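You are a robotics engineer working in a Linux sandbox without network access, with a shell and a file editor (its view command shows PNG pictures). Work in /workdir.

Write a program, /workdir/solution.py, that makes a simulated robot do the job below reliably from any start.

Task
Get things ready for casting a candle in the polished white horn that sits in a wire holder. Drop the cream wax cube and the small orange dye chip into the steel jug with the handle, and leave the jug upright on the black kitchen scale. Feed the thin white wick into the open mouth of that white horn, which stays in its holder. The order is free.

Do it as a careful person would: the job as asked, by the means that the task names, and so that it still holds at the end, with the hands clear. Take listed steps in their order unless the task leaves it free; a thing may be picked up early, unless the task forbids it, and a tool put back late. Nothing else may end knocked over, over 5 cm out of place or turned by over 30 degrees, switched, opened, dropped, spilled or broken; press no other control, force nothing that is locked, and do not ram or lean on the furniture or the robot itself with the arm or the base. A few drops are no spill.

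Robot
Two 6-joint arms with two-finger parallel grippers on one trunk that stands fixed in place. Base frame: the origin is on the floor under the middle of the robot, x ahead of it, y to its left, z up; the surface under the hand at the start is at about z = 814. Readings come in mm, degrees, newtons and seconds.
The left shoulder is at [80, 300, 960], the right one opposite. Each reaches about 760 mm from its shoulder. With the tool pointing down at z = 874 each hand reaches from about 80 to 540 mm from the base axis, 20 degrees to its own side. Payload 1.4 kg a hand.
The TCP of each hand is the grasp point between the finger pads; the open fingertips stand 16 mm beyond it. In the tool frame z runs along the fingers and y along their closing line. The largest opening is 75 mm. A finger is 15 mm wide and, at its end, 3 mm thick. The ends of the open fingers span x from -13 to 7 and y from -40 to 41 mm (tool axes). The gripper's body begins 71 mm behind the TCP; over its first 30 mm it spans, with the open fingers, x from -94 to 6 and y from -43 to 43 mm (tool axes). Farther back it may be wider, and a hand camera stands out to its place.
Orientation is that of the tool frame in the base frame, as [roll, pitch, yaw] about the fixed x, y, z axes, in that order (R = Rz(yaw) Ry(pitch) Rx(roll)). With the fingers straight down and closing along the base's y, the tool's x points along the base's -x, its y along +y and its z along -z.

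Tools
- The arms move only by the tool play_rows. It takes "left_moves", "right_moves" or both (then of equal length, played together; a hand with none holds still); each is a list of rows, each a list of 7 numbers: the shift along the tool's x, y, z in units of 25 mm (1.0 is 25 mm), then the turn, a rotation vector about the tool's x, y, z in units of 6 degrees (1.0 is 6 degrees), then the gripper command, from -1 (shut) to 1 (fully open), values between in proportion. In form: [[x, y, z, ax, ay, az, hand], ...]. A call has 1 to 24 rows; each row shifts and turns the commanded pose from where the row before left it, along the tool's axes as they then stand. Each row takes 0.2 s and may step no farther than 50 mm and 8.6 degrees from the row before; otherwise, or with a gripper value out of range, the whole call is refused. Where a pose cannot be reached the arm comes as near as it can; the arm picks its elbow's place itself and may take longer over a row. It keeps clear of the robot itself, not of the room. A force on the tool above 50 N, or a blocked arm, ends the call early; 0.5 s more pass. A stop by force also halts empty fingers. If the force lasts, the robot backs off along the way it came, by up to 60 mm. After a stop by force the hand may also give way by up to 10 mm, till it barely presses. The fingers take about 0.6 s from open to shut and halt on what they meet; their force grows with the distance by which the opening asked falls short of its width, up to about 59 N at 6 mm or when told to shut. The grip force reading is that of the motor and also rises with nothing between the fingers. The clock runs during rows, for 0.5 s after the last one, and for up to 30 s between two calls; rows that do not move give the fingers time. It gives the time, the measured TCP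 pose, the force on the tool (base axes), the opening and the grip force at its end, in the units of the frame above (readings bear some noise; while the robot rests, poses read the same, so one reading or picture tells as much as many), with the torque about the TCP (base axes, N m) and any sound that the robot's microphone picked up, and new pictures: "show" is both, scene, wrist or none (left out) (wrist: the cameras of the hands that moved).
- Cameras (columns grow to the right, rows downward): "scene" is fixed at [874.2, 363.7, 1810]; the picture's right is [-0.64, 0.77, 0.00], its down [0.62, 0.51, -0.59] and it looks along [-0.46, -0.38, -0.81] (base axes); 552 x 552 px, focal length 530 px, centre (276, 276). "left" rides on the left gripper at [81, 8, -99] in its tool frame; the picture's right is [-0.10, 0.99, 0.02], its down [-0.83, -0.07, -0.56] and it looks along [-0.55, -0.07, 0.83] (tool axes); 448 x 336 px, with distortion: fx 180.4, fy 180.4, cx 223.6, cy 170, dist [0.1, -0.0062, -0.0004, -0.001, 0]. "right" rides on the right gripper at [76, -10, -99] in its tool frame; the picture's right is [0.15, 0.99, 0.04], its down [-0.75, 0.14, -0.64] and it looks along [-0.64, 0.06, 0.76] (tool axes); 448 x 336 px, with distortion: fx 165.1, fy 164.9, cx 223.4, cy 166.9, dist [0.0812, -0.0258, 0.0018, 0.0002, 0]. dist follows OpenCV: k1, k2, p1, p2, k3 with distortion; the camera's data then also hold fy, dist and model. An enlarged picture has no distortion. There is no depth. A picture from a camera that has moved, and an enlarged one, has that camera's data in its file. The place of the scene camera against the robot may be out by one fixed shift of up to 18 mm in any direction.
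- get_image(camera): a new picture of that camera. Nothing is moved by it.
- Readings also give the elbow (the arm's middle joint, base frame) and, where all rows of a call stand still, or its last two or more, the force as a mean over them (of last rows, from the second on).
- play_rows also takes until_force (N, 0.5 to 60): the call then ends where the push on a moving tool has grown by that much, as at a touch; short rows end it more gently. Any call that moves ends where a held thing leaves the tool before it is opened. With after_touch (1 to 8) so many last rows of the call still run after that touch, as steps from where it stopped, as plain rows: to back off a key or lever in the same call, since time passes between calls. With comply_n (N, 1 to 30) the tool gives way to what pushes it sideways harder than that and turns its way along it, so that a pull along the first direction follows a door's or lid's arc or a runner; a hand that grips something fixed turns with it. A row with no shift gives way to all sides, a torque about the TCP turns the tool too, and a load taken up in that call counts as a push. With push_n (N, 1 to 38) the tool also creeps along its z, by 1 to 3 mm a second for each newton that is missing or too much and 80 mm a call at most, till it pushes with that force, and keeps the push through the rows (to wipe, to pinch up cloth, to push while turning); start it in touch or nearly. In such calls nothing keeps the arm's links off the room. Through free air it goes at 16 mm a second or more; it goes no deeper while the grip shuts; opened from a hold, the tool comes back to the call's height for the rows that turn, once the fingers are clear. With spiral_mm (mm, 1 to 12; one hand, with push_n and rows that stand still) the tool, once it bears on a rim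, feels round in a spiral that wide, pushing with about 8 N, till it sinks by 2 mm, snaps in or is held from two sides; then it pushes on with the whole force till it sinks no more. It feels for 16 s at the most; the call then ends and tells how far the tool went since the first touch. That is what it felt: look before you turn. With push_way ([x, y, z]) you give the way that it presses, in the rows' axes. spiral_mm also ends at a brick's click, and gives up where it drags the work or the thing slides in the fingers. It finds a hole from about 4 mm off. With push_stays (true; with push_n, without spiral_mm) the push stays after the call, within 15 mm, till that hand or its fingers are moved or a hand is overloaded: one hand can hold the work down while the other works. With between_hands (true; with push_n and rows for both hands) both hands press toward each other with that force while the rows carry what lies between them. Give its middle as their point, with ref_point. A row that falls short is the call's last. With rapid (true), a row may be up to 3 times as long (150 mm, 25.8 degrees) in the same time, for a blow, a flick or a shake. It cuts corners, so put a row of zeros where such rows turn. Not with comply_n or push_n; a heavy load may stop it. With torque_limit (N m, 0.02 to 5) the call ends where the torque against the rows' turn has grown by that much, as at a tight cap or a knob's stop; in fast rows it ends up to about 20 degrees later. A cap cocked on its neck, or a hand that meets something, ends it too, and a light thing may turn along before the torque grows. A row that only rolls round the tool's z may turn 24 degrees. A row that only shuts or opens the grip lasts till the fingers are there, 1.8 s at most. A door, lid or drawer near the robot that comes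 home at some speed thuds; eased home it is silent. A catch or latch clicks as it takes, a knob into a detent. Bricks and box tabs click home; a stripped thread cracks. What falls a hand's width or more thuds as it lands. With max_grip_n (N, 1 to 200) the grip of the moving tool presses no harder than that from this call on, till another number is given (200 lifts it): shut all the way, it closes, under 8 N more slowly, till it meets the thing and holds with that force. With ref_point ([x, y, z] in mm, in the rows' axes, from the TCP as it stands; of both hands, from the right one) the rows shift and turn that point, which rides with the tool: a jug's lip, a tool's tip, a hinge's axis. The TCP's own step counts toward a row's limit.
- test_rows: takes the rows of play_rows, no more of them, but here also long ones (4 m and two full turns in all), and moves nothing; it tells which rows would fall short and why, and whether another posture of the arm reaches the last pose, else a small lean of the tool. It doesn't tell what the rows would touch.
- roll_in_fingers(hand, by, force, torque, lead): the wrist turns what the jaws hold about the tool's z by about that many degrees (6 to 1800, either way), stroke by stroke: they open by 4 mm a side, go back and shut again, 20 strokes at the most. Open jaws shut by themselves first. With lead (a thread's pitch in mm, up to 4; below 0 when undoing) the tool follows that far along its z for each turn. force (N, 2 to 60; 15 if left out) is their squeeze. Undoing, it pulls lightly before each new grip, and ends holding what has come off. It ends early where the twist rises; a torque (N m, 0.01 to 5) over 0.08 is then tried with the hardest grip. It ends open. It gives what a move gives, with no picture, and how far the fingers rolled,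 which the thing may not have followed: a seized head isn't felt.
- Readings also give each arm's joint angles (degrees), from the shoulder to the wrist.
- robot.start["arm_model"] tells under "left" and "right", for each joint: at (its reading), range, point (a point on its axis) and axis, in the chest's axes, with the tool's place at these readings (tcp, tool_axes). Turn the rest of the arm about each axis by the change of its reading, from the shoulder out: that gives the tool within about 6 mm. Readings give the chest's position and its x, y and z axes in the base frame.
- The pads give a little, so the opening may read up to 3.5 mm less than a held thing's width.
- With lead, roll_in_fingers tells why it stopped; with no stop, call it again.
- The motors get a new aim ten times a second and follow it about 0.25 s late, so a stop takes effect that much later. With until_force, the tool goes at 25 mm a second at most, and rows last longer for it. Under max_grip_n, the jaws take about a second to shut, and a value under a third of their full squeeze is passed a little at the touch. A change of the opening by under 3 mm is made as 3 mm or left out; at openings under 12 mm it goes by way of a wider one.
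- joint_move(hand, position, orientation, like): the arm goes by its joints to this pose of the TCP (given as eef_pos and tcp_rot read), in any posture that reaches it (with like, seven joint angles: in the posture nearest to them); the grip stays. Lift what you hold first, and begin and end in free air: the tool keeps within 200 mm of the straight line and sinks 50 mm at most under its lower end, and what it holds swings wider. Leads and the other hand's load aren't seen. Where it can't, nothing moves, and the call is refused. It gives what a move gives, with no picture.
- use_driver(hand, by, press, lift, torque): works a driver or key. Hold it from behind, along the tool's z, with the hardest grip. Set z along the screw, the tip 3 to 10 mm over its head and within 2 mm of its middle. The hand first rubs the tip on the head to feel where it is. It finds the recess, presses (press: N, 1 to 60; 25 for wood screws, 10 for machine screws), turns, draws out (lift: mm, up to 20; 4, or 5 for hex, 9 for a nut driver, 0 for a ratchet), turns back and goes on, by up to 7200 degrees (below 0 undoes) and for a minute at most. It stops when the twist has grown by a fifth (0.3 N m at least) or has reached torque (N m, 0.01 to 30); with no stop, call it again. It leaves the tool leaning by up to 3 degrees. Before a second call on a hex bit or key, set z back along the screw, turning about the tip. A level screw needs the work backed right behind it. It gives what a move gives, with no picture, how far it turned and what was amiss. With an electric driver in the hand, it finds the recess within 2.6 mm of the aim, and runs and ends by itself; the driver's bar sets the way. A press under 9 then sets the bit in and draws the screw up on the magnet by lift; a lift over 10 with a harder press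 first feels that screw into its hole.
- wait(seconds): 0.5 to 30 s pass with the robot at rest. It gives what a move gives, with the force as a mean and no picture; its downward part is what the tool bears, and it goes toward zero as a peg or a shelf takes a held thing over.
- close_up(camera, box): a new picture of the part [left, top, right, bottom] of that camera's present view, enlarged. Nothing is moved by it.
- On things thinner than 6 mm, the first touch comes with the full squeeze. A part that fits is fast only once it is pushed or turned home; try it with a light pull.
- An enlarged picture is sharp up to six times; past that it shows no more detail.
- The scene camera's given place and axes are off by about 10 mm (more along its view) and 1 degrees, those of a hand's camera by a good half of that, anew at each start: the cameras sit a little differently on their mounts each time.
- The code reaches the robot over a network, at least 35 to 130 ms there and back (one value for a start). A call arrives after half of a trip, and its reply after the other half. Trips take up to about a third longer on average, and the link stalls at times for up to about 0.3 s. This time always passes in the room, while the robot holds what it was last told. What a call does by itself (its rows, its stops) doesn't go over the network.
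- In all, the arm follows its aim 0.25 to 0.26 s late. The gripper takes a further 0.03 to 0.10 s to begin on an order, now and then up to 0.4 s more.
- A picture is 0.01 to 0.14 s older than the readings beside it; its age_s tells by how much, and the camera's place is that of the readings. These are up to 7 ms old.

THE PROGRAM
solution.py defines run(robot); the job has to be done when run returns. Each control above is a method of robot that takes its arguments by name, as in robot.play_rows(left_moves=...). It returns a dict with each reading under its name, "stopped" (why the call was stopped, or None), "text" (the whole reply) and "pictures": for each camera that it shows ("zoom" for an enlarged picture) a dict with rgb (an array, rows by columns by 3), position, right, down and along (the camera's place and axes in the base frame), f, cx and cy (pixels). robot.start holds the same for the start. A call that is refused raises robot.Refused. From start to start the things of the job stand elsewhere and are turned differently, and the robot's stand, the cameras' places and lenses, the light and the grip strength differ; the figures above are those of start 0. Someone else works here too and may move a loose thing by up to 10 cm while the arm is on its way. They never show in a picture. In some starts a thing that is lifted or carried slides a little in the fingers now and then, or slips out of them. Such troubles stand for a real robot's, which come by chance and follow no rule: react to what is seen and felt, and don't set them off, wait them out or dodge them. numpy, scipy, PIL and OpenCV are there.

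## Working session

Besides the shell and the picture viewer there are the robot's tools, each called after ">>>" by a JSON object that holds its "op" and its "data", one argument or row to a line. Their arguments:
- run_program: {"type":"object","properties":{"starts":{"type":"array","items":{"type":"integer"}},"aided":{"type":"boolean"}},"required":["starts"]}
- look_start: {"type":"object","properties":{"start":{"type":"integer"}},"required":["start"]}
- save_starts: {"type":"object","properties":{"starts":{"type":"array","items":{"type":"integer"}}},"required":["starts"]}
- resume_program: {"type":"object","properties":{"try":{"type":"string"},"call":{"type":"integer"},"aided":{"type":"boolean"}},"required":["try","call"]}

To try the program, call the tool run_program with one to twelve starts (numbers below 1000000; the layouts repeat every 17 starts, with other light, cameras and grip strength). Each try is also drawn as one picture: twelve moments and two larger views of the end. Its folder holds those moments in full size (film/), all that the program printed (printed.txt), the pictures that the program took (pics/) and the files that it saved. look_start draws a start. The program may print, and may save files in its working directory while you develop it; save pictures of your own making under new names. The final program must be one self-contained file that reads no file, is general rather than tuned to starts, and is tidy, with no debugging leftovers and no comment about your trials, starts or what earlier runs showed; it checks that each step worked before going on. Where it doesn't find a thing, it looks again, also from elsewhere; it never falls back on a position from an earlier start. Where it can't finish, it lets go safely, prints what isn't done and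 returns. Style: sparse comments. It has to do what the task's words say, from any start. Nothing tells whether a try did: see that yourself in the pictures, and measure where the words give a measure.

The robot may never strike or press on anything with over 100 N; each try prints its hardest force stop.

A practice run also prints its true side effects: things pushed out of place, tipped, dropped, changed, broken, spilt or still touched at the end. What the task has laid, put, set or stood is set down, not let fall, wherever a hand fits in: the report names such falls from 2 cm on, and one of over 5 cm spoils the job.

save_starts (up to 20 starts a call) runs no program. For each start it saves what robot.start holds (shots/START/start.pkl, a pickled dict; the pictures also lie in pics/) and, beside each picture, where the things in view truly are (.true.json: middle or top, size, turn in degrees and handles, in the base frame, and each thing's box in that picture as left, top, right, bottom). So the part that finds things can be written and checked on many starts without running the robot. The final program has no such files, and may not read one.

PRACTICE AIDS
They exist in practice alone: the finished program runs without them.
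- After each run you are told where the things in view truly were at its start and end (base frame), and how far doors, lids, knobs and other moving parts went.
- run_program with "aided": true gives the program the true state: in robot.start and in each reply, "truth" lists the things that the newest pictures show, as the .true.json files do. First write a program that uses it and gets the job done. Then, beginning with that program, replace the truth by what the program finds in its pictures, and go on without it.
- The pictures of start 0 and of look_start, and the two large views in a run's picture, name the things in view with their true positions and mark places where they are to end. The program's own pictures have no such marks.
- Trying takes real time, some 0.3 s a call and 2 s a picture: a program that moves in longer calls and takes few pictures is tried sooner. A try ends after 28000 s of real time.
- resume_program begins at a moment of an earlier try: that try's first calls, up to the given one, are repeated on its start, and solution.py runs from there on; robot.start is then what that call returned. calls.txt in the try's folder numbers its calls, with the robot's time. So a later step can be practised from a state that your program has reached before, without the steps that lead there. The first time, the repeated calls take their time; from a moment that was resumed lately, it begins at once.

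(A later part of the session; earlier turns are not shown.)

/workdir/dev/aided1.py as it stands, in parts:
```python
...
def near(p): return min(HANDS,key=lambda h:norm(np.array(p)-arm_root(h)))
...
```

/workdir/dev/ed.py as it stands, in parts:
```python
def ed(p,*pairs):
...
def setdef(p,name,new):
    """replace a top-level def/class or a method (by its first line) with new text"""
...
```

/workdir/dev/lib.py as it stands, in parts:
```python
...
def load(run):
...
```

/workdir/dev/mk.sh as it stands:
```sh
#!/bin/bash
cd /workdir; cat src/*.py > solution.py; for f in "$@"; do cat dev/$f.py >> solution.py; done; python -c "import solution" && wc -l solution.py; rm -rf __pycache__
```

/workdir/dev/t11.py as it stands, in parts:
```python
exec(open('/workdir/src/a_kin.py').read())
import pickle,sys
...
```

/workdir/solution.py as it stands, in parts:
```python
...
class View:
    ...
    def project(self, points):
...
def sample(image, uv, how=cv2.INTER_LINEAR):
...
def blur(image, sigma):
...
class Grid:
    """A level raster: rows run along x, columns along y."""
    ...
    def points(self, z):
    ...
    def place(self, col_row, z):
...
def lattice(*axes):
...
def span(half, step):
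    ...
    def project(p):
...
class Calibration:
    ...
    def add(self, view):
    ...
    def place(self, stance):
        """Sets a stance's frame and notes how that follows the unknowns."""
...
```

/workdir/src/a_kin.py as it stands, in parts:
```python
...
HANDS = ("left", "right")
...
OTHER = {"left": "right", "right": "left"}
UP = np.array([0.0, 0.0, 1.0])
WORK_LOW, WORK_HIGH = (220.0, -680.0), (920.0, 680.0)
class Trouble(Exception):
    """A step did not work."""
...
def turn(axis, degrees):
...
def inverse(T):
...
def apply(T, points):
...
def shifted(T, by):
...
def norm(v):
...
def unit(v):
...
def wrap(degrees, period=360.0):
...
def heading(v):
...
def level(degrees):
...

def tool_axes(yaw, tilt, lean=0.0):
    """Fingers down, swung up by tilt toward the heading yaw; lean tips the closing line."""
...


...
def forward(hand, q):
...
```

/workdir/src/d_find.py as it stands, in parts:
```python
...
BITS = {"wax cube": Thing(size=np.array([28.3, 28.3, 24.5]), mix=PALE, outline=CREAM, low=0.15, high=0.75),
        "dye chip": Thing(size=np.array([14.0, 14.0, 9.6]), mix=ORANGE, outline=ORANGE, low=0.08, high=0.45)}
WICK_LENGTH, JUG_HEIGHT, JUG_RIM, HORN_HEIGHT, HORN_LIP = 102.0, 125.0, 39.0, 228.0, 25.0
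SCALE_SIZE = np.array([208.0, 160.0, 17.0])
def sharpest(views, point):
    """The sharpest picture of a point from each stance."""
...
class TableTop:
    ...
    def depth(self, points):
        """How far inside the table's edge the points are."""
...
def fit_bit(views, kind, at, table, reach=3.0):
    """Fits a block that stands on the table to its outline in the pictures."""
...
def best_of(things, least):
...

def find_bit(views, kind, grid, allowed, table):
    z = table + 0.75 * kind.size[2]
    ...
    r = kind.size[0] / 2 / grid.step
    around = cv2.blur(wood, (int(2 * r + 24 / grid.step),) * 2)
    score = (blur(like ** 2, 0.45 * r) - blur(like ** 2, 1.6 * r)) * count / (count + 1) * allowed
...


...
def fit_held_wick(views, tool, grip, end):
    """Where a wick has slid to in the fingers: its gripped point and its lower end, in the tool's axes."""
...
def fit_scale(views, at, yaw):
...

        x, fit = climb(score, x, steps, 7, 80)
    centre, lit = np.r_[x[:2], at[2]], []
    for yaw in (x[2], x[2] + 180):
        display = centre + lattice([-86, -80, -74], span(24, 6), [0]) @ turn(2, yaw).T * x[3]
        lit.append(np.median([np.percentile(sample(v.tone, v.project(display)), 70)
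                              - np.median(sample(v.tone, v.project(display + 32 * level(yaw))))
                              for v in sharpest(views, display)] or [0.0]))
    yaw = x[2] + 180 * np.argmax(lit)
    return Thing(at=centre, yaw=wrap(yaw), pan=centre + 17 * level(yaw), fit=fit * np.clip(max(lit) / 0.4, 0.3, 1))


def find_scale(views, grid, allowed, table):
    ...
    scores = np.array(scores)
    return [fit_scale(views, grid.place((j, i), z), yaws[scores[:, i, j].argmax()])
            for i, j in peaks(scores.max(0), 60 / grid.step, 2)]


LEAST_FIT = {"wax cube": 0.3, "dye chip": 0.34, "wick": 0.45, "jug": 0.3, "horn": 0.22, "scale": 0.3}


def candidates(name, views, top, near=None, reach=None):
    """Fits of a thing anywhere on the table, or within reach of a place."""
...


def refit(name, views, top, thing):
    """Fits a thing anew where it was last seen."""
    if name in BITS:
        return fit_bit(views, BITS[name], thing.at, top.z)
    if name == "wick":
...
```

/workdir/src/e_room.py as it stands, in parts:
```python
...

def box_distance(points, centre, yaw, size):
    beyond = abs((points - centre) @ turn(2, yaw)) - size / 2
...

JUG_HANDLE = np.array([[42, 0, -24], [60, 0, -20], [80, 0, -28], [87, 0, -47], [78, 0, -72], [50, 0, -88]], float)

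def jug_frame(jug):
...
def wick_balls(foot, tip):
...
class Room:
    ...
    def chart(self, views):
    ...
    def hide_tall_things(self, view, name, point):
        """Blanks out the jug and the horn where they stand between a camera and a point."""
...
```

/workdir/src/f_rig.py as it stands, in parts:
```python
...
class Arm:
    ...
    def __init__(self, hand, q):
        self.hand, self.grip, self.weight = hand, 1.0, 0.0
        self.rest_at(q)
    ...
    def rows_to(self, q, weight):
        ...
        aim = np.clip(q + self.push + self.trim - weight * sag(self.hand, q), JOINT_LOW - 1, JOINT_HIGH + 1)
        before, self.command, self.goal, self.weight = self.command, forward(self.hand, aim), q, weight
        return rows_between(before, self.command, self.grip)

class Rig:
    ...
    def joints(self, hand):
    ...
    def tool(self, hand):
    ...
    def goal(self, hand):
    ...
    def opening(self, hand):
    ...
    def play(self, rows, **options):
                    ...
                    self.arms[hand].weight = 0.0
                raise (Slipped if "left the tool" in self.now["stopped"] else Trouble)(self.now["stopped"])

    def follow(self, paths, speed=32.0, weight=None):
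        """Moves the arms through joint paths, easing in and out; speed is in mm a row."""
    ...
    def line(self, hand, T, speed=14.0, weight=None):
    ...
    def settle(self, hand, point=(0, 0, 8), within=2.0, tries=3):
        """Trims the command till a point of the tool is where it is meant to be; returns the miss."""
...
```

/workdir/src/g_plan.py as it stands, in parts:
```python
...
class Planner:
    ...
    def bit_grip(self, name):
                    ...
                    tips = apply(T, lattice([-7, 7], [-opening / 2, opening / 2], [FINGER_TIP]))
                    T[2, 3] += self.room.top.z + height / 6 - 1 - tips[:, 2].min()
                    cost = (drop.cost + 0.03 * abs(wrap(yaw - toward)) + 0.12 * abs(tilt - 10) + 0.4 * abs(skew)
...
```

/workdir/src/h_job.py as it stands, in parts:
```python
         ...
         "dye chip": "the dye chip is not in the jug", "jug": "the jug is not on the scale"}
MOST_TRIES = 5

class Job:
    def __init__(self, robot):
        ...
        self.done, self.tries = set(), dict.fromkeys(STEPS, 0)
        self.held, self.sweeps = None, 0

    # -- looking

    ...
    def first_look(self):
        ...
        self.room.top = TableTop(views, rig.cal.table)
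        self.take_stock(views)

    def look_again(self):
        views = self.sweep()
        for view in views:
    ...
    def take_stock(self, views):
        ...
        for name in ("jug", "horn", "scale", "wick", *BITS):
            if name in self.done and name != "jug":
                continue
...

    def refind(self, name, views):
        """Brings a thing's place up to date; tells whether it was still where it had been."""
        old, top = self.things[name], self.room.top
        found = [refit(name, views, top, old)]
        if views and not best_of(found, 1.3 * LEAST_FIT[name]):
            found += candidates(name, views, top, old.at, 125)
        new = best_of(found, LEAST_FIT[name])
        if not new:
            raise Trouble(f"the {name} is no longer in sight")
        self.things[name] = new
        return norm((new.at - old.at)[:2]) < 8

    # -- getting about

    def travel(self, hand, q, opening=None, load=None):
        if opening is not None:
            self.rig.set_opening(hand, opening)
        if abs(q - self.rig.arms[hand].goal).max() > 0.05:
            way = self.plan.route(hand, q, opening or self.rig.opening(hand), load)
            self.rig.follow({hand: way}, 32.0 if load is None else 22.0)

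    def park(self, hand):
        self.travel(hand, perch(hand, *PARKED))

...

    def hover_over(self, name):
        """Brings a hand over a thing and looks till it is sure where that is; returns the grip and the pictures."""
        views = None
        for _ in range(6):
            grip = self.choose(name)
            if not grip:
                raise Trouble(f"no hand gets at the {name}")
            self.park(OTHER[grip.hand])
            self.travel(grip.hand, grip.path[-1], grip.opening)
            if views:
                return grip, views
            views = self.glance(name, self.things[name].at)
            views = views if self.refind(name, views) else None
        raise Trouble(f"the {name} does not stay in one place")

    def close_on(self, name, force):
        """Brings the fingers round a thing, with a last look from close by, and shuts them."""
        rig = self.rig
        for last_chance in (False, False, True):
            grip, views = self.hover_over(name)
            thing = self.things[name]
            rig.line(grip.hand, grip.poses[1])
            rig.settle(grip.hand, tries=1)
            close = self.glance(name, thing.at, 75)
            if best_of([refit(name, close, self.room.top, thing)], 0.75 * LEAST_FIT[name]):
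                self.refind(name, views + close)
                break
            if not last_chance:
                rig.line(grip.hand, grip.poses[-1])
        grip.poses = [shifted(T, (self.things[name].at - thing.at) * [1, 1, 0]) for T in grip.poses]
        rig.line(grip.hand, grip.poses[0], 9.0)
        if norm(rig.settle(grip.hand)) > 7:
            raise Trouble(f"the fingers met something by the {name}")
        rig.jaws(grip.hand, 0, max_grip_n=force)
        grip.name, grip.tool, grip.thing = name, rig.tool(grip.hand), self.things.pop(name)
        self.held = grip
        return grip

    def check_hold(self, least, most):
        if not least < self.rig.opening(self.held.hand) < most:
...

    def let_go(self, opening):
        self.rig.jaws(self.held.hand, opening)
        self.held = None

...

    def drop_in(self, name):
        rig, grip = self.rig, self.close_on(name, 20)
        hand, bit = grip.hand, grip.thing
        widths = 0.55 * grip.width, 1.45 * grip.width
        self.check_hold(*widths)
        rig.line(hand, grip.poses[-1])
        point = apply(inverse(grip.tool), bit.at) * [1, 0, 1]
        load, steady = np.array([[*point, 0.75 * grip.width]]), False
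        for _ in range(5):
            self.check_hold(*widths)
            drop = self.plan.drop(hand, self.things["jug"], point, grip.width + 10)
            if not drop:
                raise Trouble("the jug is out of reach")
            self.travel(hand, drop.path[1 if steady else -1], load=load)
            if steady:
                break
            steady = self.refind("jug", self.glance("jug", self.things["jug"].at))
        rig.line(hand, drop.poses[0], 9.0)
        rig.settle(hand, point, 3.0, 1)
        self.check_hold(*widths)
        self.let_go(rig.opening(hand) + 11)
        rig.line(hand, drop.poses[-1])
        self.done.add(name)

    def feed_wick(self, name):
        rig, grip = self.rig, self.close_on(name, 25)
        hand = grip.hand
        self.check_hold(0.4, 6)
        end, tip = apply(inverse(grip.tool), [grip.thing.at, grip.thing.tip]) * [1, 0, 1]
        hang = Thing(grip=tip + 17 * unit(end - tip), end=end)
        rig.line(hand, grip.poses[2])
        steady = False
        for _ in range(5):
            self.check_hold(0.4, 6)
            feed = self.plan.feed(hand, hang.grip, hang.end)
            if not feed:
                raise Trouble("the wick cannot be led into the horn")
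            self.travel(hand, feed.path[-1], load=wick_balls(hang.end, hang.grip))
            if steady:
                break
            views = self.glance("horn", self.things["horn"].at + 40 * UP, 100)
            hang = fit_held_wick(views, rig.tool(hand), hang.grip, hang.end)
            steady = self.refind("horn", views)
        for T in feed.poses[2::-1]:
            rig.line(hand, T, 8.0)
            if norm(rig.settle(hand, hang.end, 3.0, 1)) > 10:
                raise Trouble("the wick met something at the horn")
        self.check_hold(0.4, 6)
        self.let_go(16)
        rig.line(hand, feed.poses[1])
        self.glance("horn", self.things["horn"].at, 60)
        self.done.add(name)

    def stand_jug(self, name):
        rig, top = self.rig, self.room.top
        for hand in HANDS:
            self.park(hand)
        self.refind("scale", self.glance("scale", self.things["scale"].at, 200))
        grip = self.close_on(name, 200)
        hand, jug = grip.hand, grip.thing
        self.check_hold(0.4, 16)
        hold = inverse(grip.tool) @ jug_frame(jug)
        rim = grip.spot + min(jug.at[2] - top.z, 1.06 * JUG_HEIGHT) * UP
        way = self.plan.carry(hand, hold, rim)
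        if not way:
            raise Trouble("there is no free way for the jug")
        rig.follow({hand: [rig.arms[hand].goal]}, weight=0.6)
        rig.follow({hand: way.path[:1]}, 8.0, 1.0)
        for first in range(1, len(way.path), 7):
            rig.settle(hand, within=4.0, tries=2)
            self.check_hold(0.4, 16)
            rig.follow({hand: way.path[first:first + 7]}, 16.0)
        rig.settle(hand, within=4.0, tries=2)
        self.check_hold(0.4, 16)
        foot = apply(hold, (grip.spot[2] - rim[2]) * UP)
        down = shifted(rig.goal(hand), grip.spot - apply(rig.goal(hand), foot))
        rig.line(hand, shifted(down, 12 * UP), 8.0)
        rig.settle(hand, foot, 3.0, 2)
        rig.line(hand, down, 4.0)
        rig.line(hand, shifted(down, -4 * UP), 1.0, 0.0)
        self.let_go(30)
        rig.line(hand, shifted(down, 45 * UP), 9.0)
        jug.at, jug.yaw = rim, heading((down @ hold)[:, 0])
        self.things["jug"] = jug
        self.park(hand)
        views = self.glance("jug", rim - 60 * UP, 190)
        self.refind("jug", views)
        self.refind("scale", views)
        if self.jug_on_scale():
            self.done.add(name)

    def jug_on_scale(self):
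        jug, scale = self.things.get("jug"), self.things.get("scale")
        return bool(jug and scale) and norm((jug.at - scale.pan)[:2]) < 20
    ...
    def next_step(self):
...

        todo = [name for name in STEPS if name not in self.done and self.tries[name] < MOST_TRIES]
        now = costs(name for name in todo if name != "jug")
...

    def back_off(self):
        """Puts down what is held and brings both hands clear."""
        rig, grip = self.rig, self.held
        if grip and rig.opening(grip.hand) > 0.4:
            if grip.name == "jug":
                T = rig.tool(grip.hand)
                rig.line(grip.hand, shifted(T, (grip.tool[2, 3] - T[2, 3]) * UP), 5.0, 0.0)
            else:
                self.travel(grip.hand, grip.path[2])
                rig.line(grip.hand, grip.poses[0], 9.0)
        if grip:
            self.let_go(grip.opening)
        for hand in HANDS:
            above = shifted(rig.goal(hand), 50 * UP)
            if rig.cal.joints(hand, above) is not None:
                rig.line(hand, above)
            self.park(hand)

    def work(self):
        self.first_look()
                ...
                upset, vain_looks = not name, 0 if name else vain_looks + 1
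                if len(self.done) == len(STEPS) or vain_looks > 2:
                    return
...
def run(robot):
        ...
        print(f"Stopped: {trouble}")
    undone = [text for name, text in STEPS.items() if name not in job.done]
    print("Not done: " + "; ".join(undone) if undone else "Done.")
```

```bash
cd /workdir; cat > /tmp/s.py <<'E'
exec(open('/workdir/dev/lib.py').read())
L=load('/workdir/runs/008_start10')
print(len(L)); print(L[5]['truth']['tabbed wick']); print(L[-1]['truth']['tabbed wick']); print(L[-1]['truth'].keys())
E
python /tmp/s.py; cat runs/008_start10/printed.txt | head -20; ls runs/008_start10/film; cat shots/100/pics/000_scene.true.json | head -c 1500
```

```text
111
{'name': 'tabbed wick', 'centre': [578.0, -64.0, 854.0], 'size': [14.0, 14.0, 102.0], 'yaw': -95.0, 'tilt': 0, 'foot_top_z': [803.0, 906.0]}
{'name': 'tabbed wick', 'centre': [578.0, -65.0, 855.0], 'size': [14.0, 14.0, 102.0], 'yaw': -95.0, 'tilt': 0, 'foot_top_z': [803.0, 906.0]}
dict_keys(['wax cube', 'big wax jug', 'dye chip', 'kitchen scale pan', 'tabbed wick', 'polished horn', 'kitchen scale tare button', 'kitchen scale', 'linseed oil bottle', 'oil bottle cap', 'slotted wick bar', 'cow horn', 'lighter button', 'dye tray', 'funnel', 'stirring stick', 'long lighter', 'lighter safety slide', 'oak horn stand', 'candle snuffer', 'horn candle', 'wax tray', 'walnut horn stand'])
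Looking again: the wick is no longer in sight
Looking again: the wick is not held
Looking again: something holds the arm back
Looking again: something holds the arm back
Looking again: something holds the arm back
Looking again: something holds the arm back
Looking again: something holds the arm back
Looking again: something holds the arm back
Looking again: something holds the arm back
Looking again: something holds the arm back
Looking again: something holds the arm back
Looking again: something holds the arm back
Looking again: something holds the arm back
Looking again: something holds the arm back
Looking again: something holds the arm back
Looking again: something holds the arm back
Looking again: something holds the arm back
Looking again: something holds the arm back
Stopped: something holds the arm back
Not done: the wick is not in the horn; the jug is not on the scale
00_0s.png
01_20s.png
02_43s.png
03_55s.png
04_81s.png
05_98s.png
06_121s.png
07_152s.png
08_186s.png
09_208s.png
10_245s.png
11_280s.png
{"time_s": 0.0, "things": [{"name": "wax cube", "centre": [341.0, 73.0, 805.0], "size": [28.0, 28.0, 25.0], "yaw": -149.0, "tilt": 0, "foot_top_z": [793.0, 818.0], "box": [359, 367, 376, 381]}, {"name": "big wax jug", "centre": [435.0, 187.0, 855.0], "size": [141.0, 97.0, 125.0], "yaw": 131.0, "tilt": 0, "foot_top_z": [793.0, 918.0], "handles": [[389.0, 240.0, 872.0]], "box": [341, 377, 411, 467]}, {"name": "dye chip", "centre": [417.0, -47.0, 798.0], "size": [14.0, 14.0, 9.0], "yaw": -7.0, "tilt": 0, "foot_top_z": [793.0, 802.0], "box": [293, 360, 302, 368]}, {"name": "kitchen scale pan", "top": [433.0, -200.0, 810.0], "size": [138.0, 132.0], "yaw": -110.0}, {"name": "tabbed wick", "centre": [545.0, -83.0, 844.0], "size": [14.0, 13.0, 102.0], "yaw": -91.0, "tilt":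 0, "foot_top_z": [793.0, 895.0], "box": [234, 347, 241, 388]}, {"name": "polished horn", "centre": [736.0, -64.0, 930.0], "size": [220.0, 54.0, 180.0], "yaw": 8.0, "tilt": 1, "foot_top_z": [839.0, 1021.0], "box": [95, 314, 200, 472]}, {"name": "kitchen scale tare button", "centre": [323.0, -215.0, 811.0], "handles": [[323.0, -215.0, 812.0]], "moves": "slides", "axis": [0.0, 0.0, -1.0], "now": -0.0, "shut_open": [0.0, 2.0], "box": [276, 299, 283, 304]}, {"name": "kitchen scale", "centre": [417.0, -194.0, 802.0], "size": [160.0, 208.0, 17.0], "yaw": -110.0, "tilt": 0, "foot_top_z": [793.0, 810.0], "box": [201, 295, 308, 359]}, {"name": "slotted wick bar", "centre": [533.0, -301.0, 795.0], "size": [94.0, 17.0, 5.0], "
```

```bash
cd /workdir && cat > /tmp/e.py <<'E'
import sys; sys.path.insert(0,'/workdir/dev')
from ed import *
D='src/d_find.py'
ed(D,'LEAST_FIT = {"wax cube": 0.3, "dye chip": 0.34, "wick": 0.45, "jug": 0.3, "horn": 0.22, "scale": 0.3}',
 'LEAST_FIT = {"wax cube": 0.37, "dye chip": 0.38, "wick": 0.54, "jug": 0.32, "horn": 0.24, "scale": 0.28}',
 'return fit_bit(views, BITS[name], thing.at, top.z)','return fit_bit(views, BITS[name], thing.at, thing.at[2] - thing.size[2] / 2)',
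 'def refit(name, views, top, thing):','def refit(name, views, thing):',
'''    centre, lit = np.r_[x[:2], at[2]], []
    for yaw in (x[2], x[2] + 180):
        display = centre + lattice([-86, -80, -74], span(24, 6), [0]) @ turn(2, yaw).T * x[3]
        lit.append(np.median([np.percentile(sample(v.tone, v.project(display)), 70)
                              - np.median(sample(v.tone, v.project(display + 32 * level(yaw))))
                              for v in sharpest(views, display)] or [0.0]))
    yaw = x[2] + 180 * np.argmax(lit)
    return Thing(at=centre, yaw=wrap(yaw), pan=centre + 17 * level(yaw), fit=fit * np.clip(max(lit) / 0.4, 0.3, 1))
''','''    return scale_at(np.r_[x[:2], at[2]], x[2], fit)


def scale_at(centre, yaw, fit):
    return Thing(at=centre, yaw=wrap(yaw), pan=centre + 17 * level(yaw), fit=fit)


def by_display(views, scale):
    """Tells the scale's ends apart by its lit display."""
    lit = []
    for yaw in (scale.yaw, scale.yaw + 180):
        display = scale.at + lattice([-86, -80, -74], span(24, 6), [0]) @ turn(2, yaw).T
        lit.append(np.median([np.percentile(sample(v.tone, v.project(display)), 70)
                              - np.median(sample(v.tone, v.project(display + 32 * level(yaw))))
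                              for v in sharpest(views, display)] or [0.0]))
    return scale_at(scale.at, scale.yaw + 180 * np.argmax(lit), scale.fit * np.clip(max(lit) / 0.4, 0.3, 1))
''',
'return [fit_scale(views, grid.place((j, i), z), yaws[scores[:, i, j].argmax()])','return [by_display(views, fit_scale(views, grid.place((j, i), z), yaws[scores[:, i, j].argmax()]))')
setdef(D,'candidates','''
def candidates(name, views, top, scale=None, near=None, reach=130):
    """Fits of a thing anywhere on the table, or within reach of a place."""
    step = 4.0 if name == "scale" else 2.0
    if near is None:
        grid = Grid(WORK_LOW, WORK_HIGH, step)
        allowed = top.depth(grid.xy) > 0
    else:
        grid = Grid(near - reach - 38 * step, near + reach + 38 * step, step)
        allowed = (top.depth(grid.xy) > 0) & (norm(grid.xy - near[:2]) < reach)
    if name in BITS:
        found = find_bit(views, BITS[name], grid, allowed, top.z)
        if scale:
            allowed &= box_distance(grid.points(scale.at[2]), scale.at, scale.yaw, SCALE_SIZE) < 0
            found += find_bit(views, BITS[name], grid, allowed, scale.at[2], on_wood=False)
        return found
    finder = {"wick": find_standing_wick, "jug": find_jug, "horn": find_mouth, "scale": find_scale}[name]
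    return finder(views, grid, allowed, top.z)
''')
ed(D,'def find_bit(views, kind, grid, allowed, table):','def find_bit(views, kind, grid, allowed, table, on_wood=True):',
 'around = cv2.blur(wood, (int(2 * r + 24 / grid.step),) * 2)','around = cv2.blur(wood if on_wood else 1 - like, (int(2 * r + 24 / grid.step),) * 2)')
# geometry helpers move up
s=open('/workdir/src/e_room.py').read()
a=s.index('def box_distance'); b=s.index('JUG_HANDLE =')
blk=s[a:b]; open('/workdir/src/e_room.py','w').write(s[:a]+s[b:])
ed('src/a_kin.py','def tool_axes(',blk+'def tool_axes(')
ed('src/g_plan.py','T[2, 3] += self.room.top.z + height / 6 - 1 - tips[:, 2].min()','T[2, 3] += bit.at[2] - height / 3 - 1 - tips[:, 2].min()')
ed('src/f_rig.py','self.hand, self.grip, self.weight = hand, 1.0, 0.0','self.hand, self.grip, self.weight, self.trail = hand, 1.0, 0.0, []',
 '''        before, self.command, self.goal, self.weight = self.command, forward(self.hand, aim), q, weight
''','''        self.trail.append(self.goal)
        before, self.command, self.goal, self.weight = self.command, forward(self.hand, aim), q, weight
''')
H='src/h_job.py'
ed(H,'''        self.held, self.sweeps = None, 0
''','''        self.held, self.sweeps = None, 0
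        self.first_views, self.first_places = [], {}
''','''        self.take_stock(views)

    def look_again''','''        self.take_stock(views)
        self.first_views, self.first_places = views, {name: thing.at for name, thing in self.things.items()}

    def look_again''')
setdef(H,'take_stock','''
    def search(self, name, views, near=None):
        """Fits of a thing, the best first, without look-alikes that have been there from the start."""
        found = candidates(name, views, self.room.top, self.things.get("scale") if self.first_views else None, near)
        found = sorted(found, key=lambda thing: -thing.fit)[:4]
        if name in self.first_places and name in ("wick", *BITS):
            found = [thing for thing in found if norm(thing.at - self.first_places[name]) < 25
                     or refit(name, self.first_views, thing).fit < 0.6 * thing.fit]
        return found

    def take_stock(self, views):
        self.things.clear()
        for name in ("jug", "horn", "scale", "wick", *BITS):
            if name in self.done and name != "jug":
                continue
            for view in views:
                self.room.hide_tall_things(view, name, None)
            found = self.search(name, views)[:2]
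            if found and found[0].fit < 1.25 * LEAST_FIT[name]:
                found = [refit(name, views + self.glance(name, thing.at), thing) for thing in found
                         if thing.fit > 0.5 * LEAST_FIT[name]]
            if best_of(found, LEAST_FIT[name]):
                self.things[name] = best_of(found, LEAST_FIT[name])
        self.room.chart(views)
''')
setdef(H,'refind','''
    def refind(self, name, views):
        """Brings a thing's place up to date; tells whether it was still where it had been."""
        old = self.things[name]
        found = [refit(name, views, old)]
        if views and not best_of(found, 1.25 * LEAST_FIT[name]):
            found += self.search(name, views, old.at)
        new = best_of(found, LEAST_FIT[name])
        if not new:
            raise Trouble(f"the {name} is no longer in sight")
        self.things[name] = new
        return norm((new.at - old.at)[:2]) < 8

    def confirm(self, name, vessel):
        """A thing that was let go inside a vessel is in it, unless it shows up beside it."""
        foot = np.r_[self.things[vessel].at[:2], self.room.top.z]
        views = self.glance(name, foot, 180)
        if best_of(self.search(name, views, foot), LEAST_FIT[name]):
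            self.back_off()
            self.look_again()
        if name not in self.things:
            self.done.add(name)
''')
setdef(H,'hover_over','''
    def hover_over(self, name):
        """Brings a hand over a thing and looks till it is sure where that is; returns the grip."""
        steady = False
        for _ in range(6):
            grip = self.choose(name)
            if not grip:
                raise Trouble(f"no hand gets at the {name}")
            self.park(OTHER[grip.hand])
            self.travel(grip.hand, grip.path[-1], grip.opening)
            if steady:
                return grip
            steady = self.refind(name, self.glance(name, self.things[name].at))
        raise Trouble(f"the {name} does not stay in one place")
''')
setdef(H,'close_on','''
    def close_on(self, name, force):
        """Brings the fingers round a thing, with a last look from close by, and shuts them."""
        rig = self.rig
        for last_chance in (False, False, True):
            grip = self.hover_over(name)
            thing = self.things[name]
            rig.line(grip.hand, grip.poses[1])
            rig.settle(grip.hand, tries=1)
            seen = refit(name, self.glance(name, thing.at, 75), thing)
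            if last_chance or (seen.fit > 0.7 * LEAST_FIT[name] and norm((seen.at - thing.at)[:2]) < 8):
                break
            rig.line(grip.hand, grip.poses[-1])
        rig.line(grip.hand, grip.poses[0], 9.0)
        if norm(rig.settle(grip.hand)) > 7:
            raise Trouble(f"the fingers met something by the {name}")
        grip.name, grip.thing, self.held = name, self.things.pop(name), grip
        rig.arms[grip.hand].trail.clear()
        rig.jaws(grip.hand, 0, max_grip_n=force)
        grip.tool = rig.tool(grip.hand)
        self.check_hold()
        return grip
''')
setdef(H,'check_hold','''
    def check_hold(self):
        least, most = HELD_WIDTH[self.held.name]
        if not least < self.rig.opening(self.held.hand) < most:
            raise Trouble(f"the {self.held.name} is not held")
''')
ed(H,'MOST_TRIES = 5','HELD_WIDTH = {"wick": (0.4, 3.0), "wax cube": (15, 42), "dye chip": (6, 21), "jug": (0.4, 16)}\nMOST_TRIES = 5',
'''    def let_go(self, opening):
''','''    def let_go(self, opening):
        self.check_hold()
''')
setdef(H,'drop_in','''
    def drop_in(self, name):
        rig, grip = self.rig, self.close_on(name, 20)
        hand, point = grip.hand, apply(inverse(grip.tool), grip.thing.at) * [1, 0, 1]
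        rig.line(hand, grip.poses[-1])
        load, steady = np.array([[*point, 0.75 * grip.width]]), False
        for _ in range(6):
            self.check_hold()
            drop = self.plan.drop(hand, self.things["jug"], point, grip.width + 10)
            if not drop:
                raise Trouble("the jug is out of reach")
            self.travel(hand, drop.path[1 if steady else -1], load=load)
            if steady:
                break
            steady = self.refind("jug", self.glance("jug", self.things["jug"].at))
        else:
            raise Trouble("the jug does not stay in one place")
        rig.line(hand, drop.poses[0], 9.0)
        if norm(rig.settle(hand, point, 3.0, 1)[:2]) > 12:
            raise Trouble(f"the {name} met something at the jug")
        self.let_go(rig.opening(hand) + 11)
        rig.line(hand, drop.poses[-1])
        self.confirm(name, "jug")
''')
setdef(H,'feed_wick','''
    def feed_wick(self, name):
        rig, grip = self.rig, self.close_on(name, 25)
        hand, steady = grip.hand, False
        end, tip = apply(inverse(grip.tool), [grip.thing.at, grip.thing.tip]) * [1, 0, 1]
        hang = Thing(grip=tip + 17 * unit(end - tip), end=end)
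        rig.line(hand, grip.poses[2])
        for _ in range(6):
            self.check_hold()
            feed = self.plan.feed(hand, hang.grip, hang.end)
            if not feed:
                raise Trouble("the wick cannot be led into the horn")
            self.travel(hand, feed.path[-1], load=wick_balls(hang.end, hang.grip))
            if steady:
                break
            views = self.glance("horn", self.things["horn"].at + 40 * UP, 100)
            hang = fit_held_wick(views, rig.tool(hand), hang.grip, hang.end)
            steady = self.refind("horn", views)
        else:
            raise Trouble("the horn does not stay in one place")
        for T in feed.poses[2::-1]:
            rig.line(hand, T, 8.0)
            if norm(rig.settle(hand, hang.end, 3.0, 1)) > 10:
                raise Trouble("the wick met something at the horn")
        self.let_go(16)
        rig.line(hand, feed.poses[1])
        self.confirm(name, "horn")
''')
setdef(H,'stand_jug','''
    def stand_jug(self, name):
        rig = self.rig
        for hand in HANDS:
            self.park(hand)
        self.scale_stays()
        grip = self.close_on(name, 200)
        hand, jug = grip.hand, grip.thing
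        hold, height = inverse(grip.tool) @ jug_frame(jug), min(jug.at[2] - self.room.top.z, 1.06 * JUG_HEIGHT)
        for _ in range(3):
            spot = self.things["scale"].pan if grip.relay is None else grip.relay
            self.carry_jug(hold, spot + height * UP)
            jug.at, jug.yaw = spot + height * UP, heading((rig.goal(hand) @ hold)[:, 0])
            if grip.relay is not None or self.scale_stays(strict=False):
                break
        foot = apply(hold, -height * UP)
        down = shifted(rig.goal(hand), spot - apply(rig.goal(hand), foot))
        rig.line(hand, shifted(down, 12 * UP), 8.0)
        rig.settle(hand, foot, 3.0, 2)
        rig.line(hand, down, 4.0)
        rig.line(hand, shifted(down, -4 * UP), 1.0, 0.0)
        self.let_go(30)
        rig.line(hand, shifted(down, 45 * UP), 9.0)
        self.things["jug"] = jug
        self.park(hand)
        views = self.glance("jug", jug.at - 60 * UP, 190)
        self.refind("jug", views)
        self.refind("scale", [self.room.hide_tall_things(view, "scale", None) for view in views])

    def scale_stays(self, strict=True):
        """Looks whether the scale is where it was; unless strict, a poor sight of it there will do."""
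        old = self.things["scale"]
        views = self.glance("scale", old.at, 240)
        if strict:
            return self.refind("scale", views)
        new = best_of(self.search("scale", views, old.at), max(LEAST_FIT["scale"], refit("scale", views, old).fit))
        if new and norm(new.at - old.at) > 10:
            self.things["scale"] = new
        return self.things["scale"] is old

    def carry_jug(self, hold, rim):
        rig, hand = self.rig, self.held.hand
        way = self.plan.carry(hand, hold, rim)
        if not way:
            raise Trouble("there is no free way for the jug")
        rig.follow({hand: [rig.arms[hand].goal]}, weight=max(rig.arms[hand].weight, 0.6))
        rig.follow({hand: way.path[:1]}, 8.0, 1.0)
        for first in range(1, len(way.path), 7):
            rig.settle(hand, within=4.0, tries=2)
            self.check_hold()
            rig.follow({hand: way.path[first:first + 7]}, 16.0)
        rig.settle(hand, within=4.0, tries=2)
        self.check_hold()
''')
setdef(H,'jug_on_scale','''
    def undone(self):
        jug, scale = self.things.get("jug"), self.things.get("scale")
        weighed = jug and scale and norm((jug.at - scale.pan)[:2]) < 20
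        return [name for name in STEPS if name not in self.done and not (name == "jug" and weighed)]
''')
ed(H,'''            if name in self.done and name != "jug":''','''            if name in self.done:''',
 'todo = [name for name in STEPS if name not in self.done and self.tries[name] < MOST_TRIES]','todo = [name for name in self.undone() if self.tries[name] < MOST_TRIES]',
 'if len(self.done) == len(STEPS) or vain_looks > 2:','if not self.undone() or vain_looks > 2:',
 '''    undone = [text for name, text in STEPS.items() if name not in job.done]
    print("Not done: " + "; ".join(undone) if undone else "Done.")''','''    print("Not done: " + "; ".join(STEPS[name] for name in job.undone()) if job.undone() else "Done.")''')
setdef(H,'back_off','''
    def back_off(self):
        """Puts back what is held, by the way that it came, and brings both hands clear."""
        rig, grip, self.held = self.rig, self.held, None
        if grip:
            arm = rig.arms[grip.hand]
            try:
                if arm.trail and rig.opening(grip.hand) > 0.4:
                    rig.follow({grip.hand: [arm.goal]}, weight=float(grip.name == "jug"))
                    rig.follow({grip.hand: arm.trail[::-1]}, 14.0)
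                rig.follow({grip.hand: [arm.goal]}, weight=0.0)
            finally:
                rig.jaws(grip.hand, grip.opening)
        for hand in HANDS:
            above = shifted(rig.goal(hand), 50 * UP)
            if rig.cal.joints(hand, above) is not None:
                rig.line(hand, above)
            self.park(hand)
''')
setdef('src/a_kin.py','Slipped','')
ed('src/f_rig.py','raise (Slipped if "left the tool" in self.now["stopped"] else Trouble)(self.now["stopped"])','raise Trouble(self.now["stopped"])')
E
python /tmp/e.py && dev/mk.sh tail && python -m pyflakes solution.py 2>&1 | head
```

```text
1942 solution.py
python3.13: No module named pyflakes
```

```bash
cd /workdir && cat > /tmp/e.py <<'E'
import sys; sys.path.insert(0,'/workdir/dev')
from ed import *
setdef('src/g_plan.py','jug_move','''
    def jug_move(self):
        """A grip that brings the jug to the scale or, failing that, to a place on the way."""
        for relay in [None, *self.relay_spots()]:
            grip = self.jug_grip(self.room.things["scale"].pan if relay is None else relay)
            if grip:
                grip.relay = relay
                return grip
        return None
''')
E
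python /tmp/e.py && dev/mk.sh tail
```

```text
1942 solution.py
```

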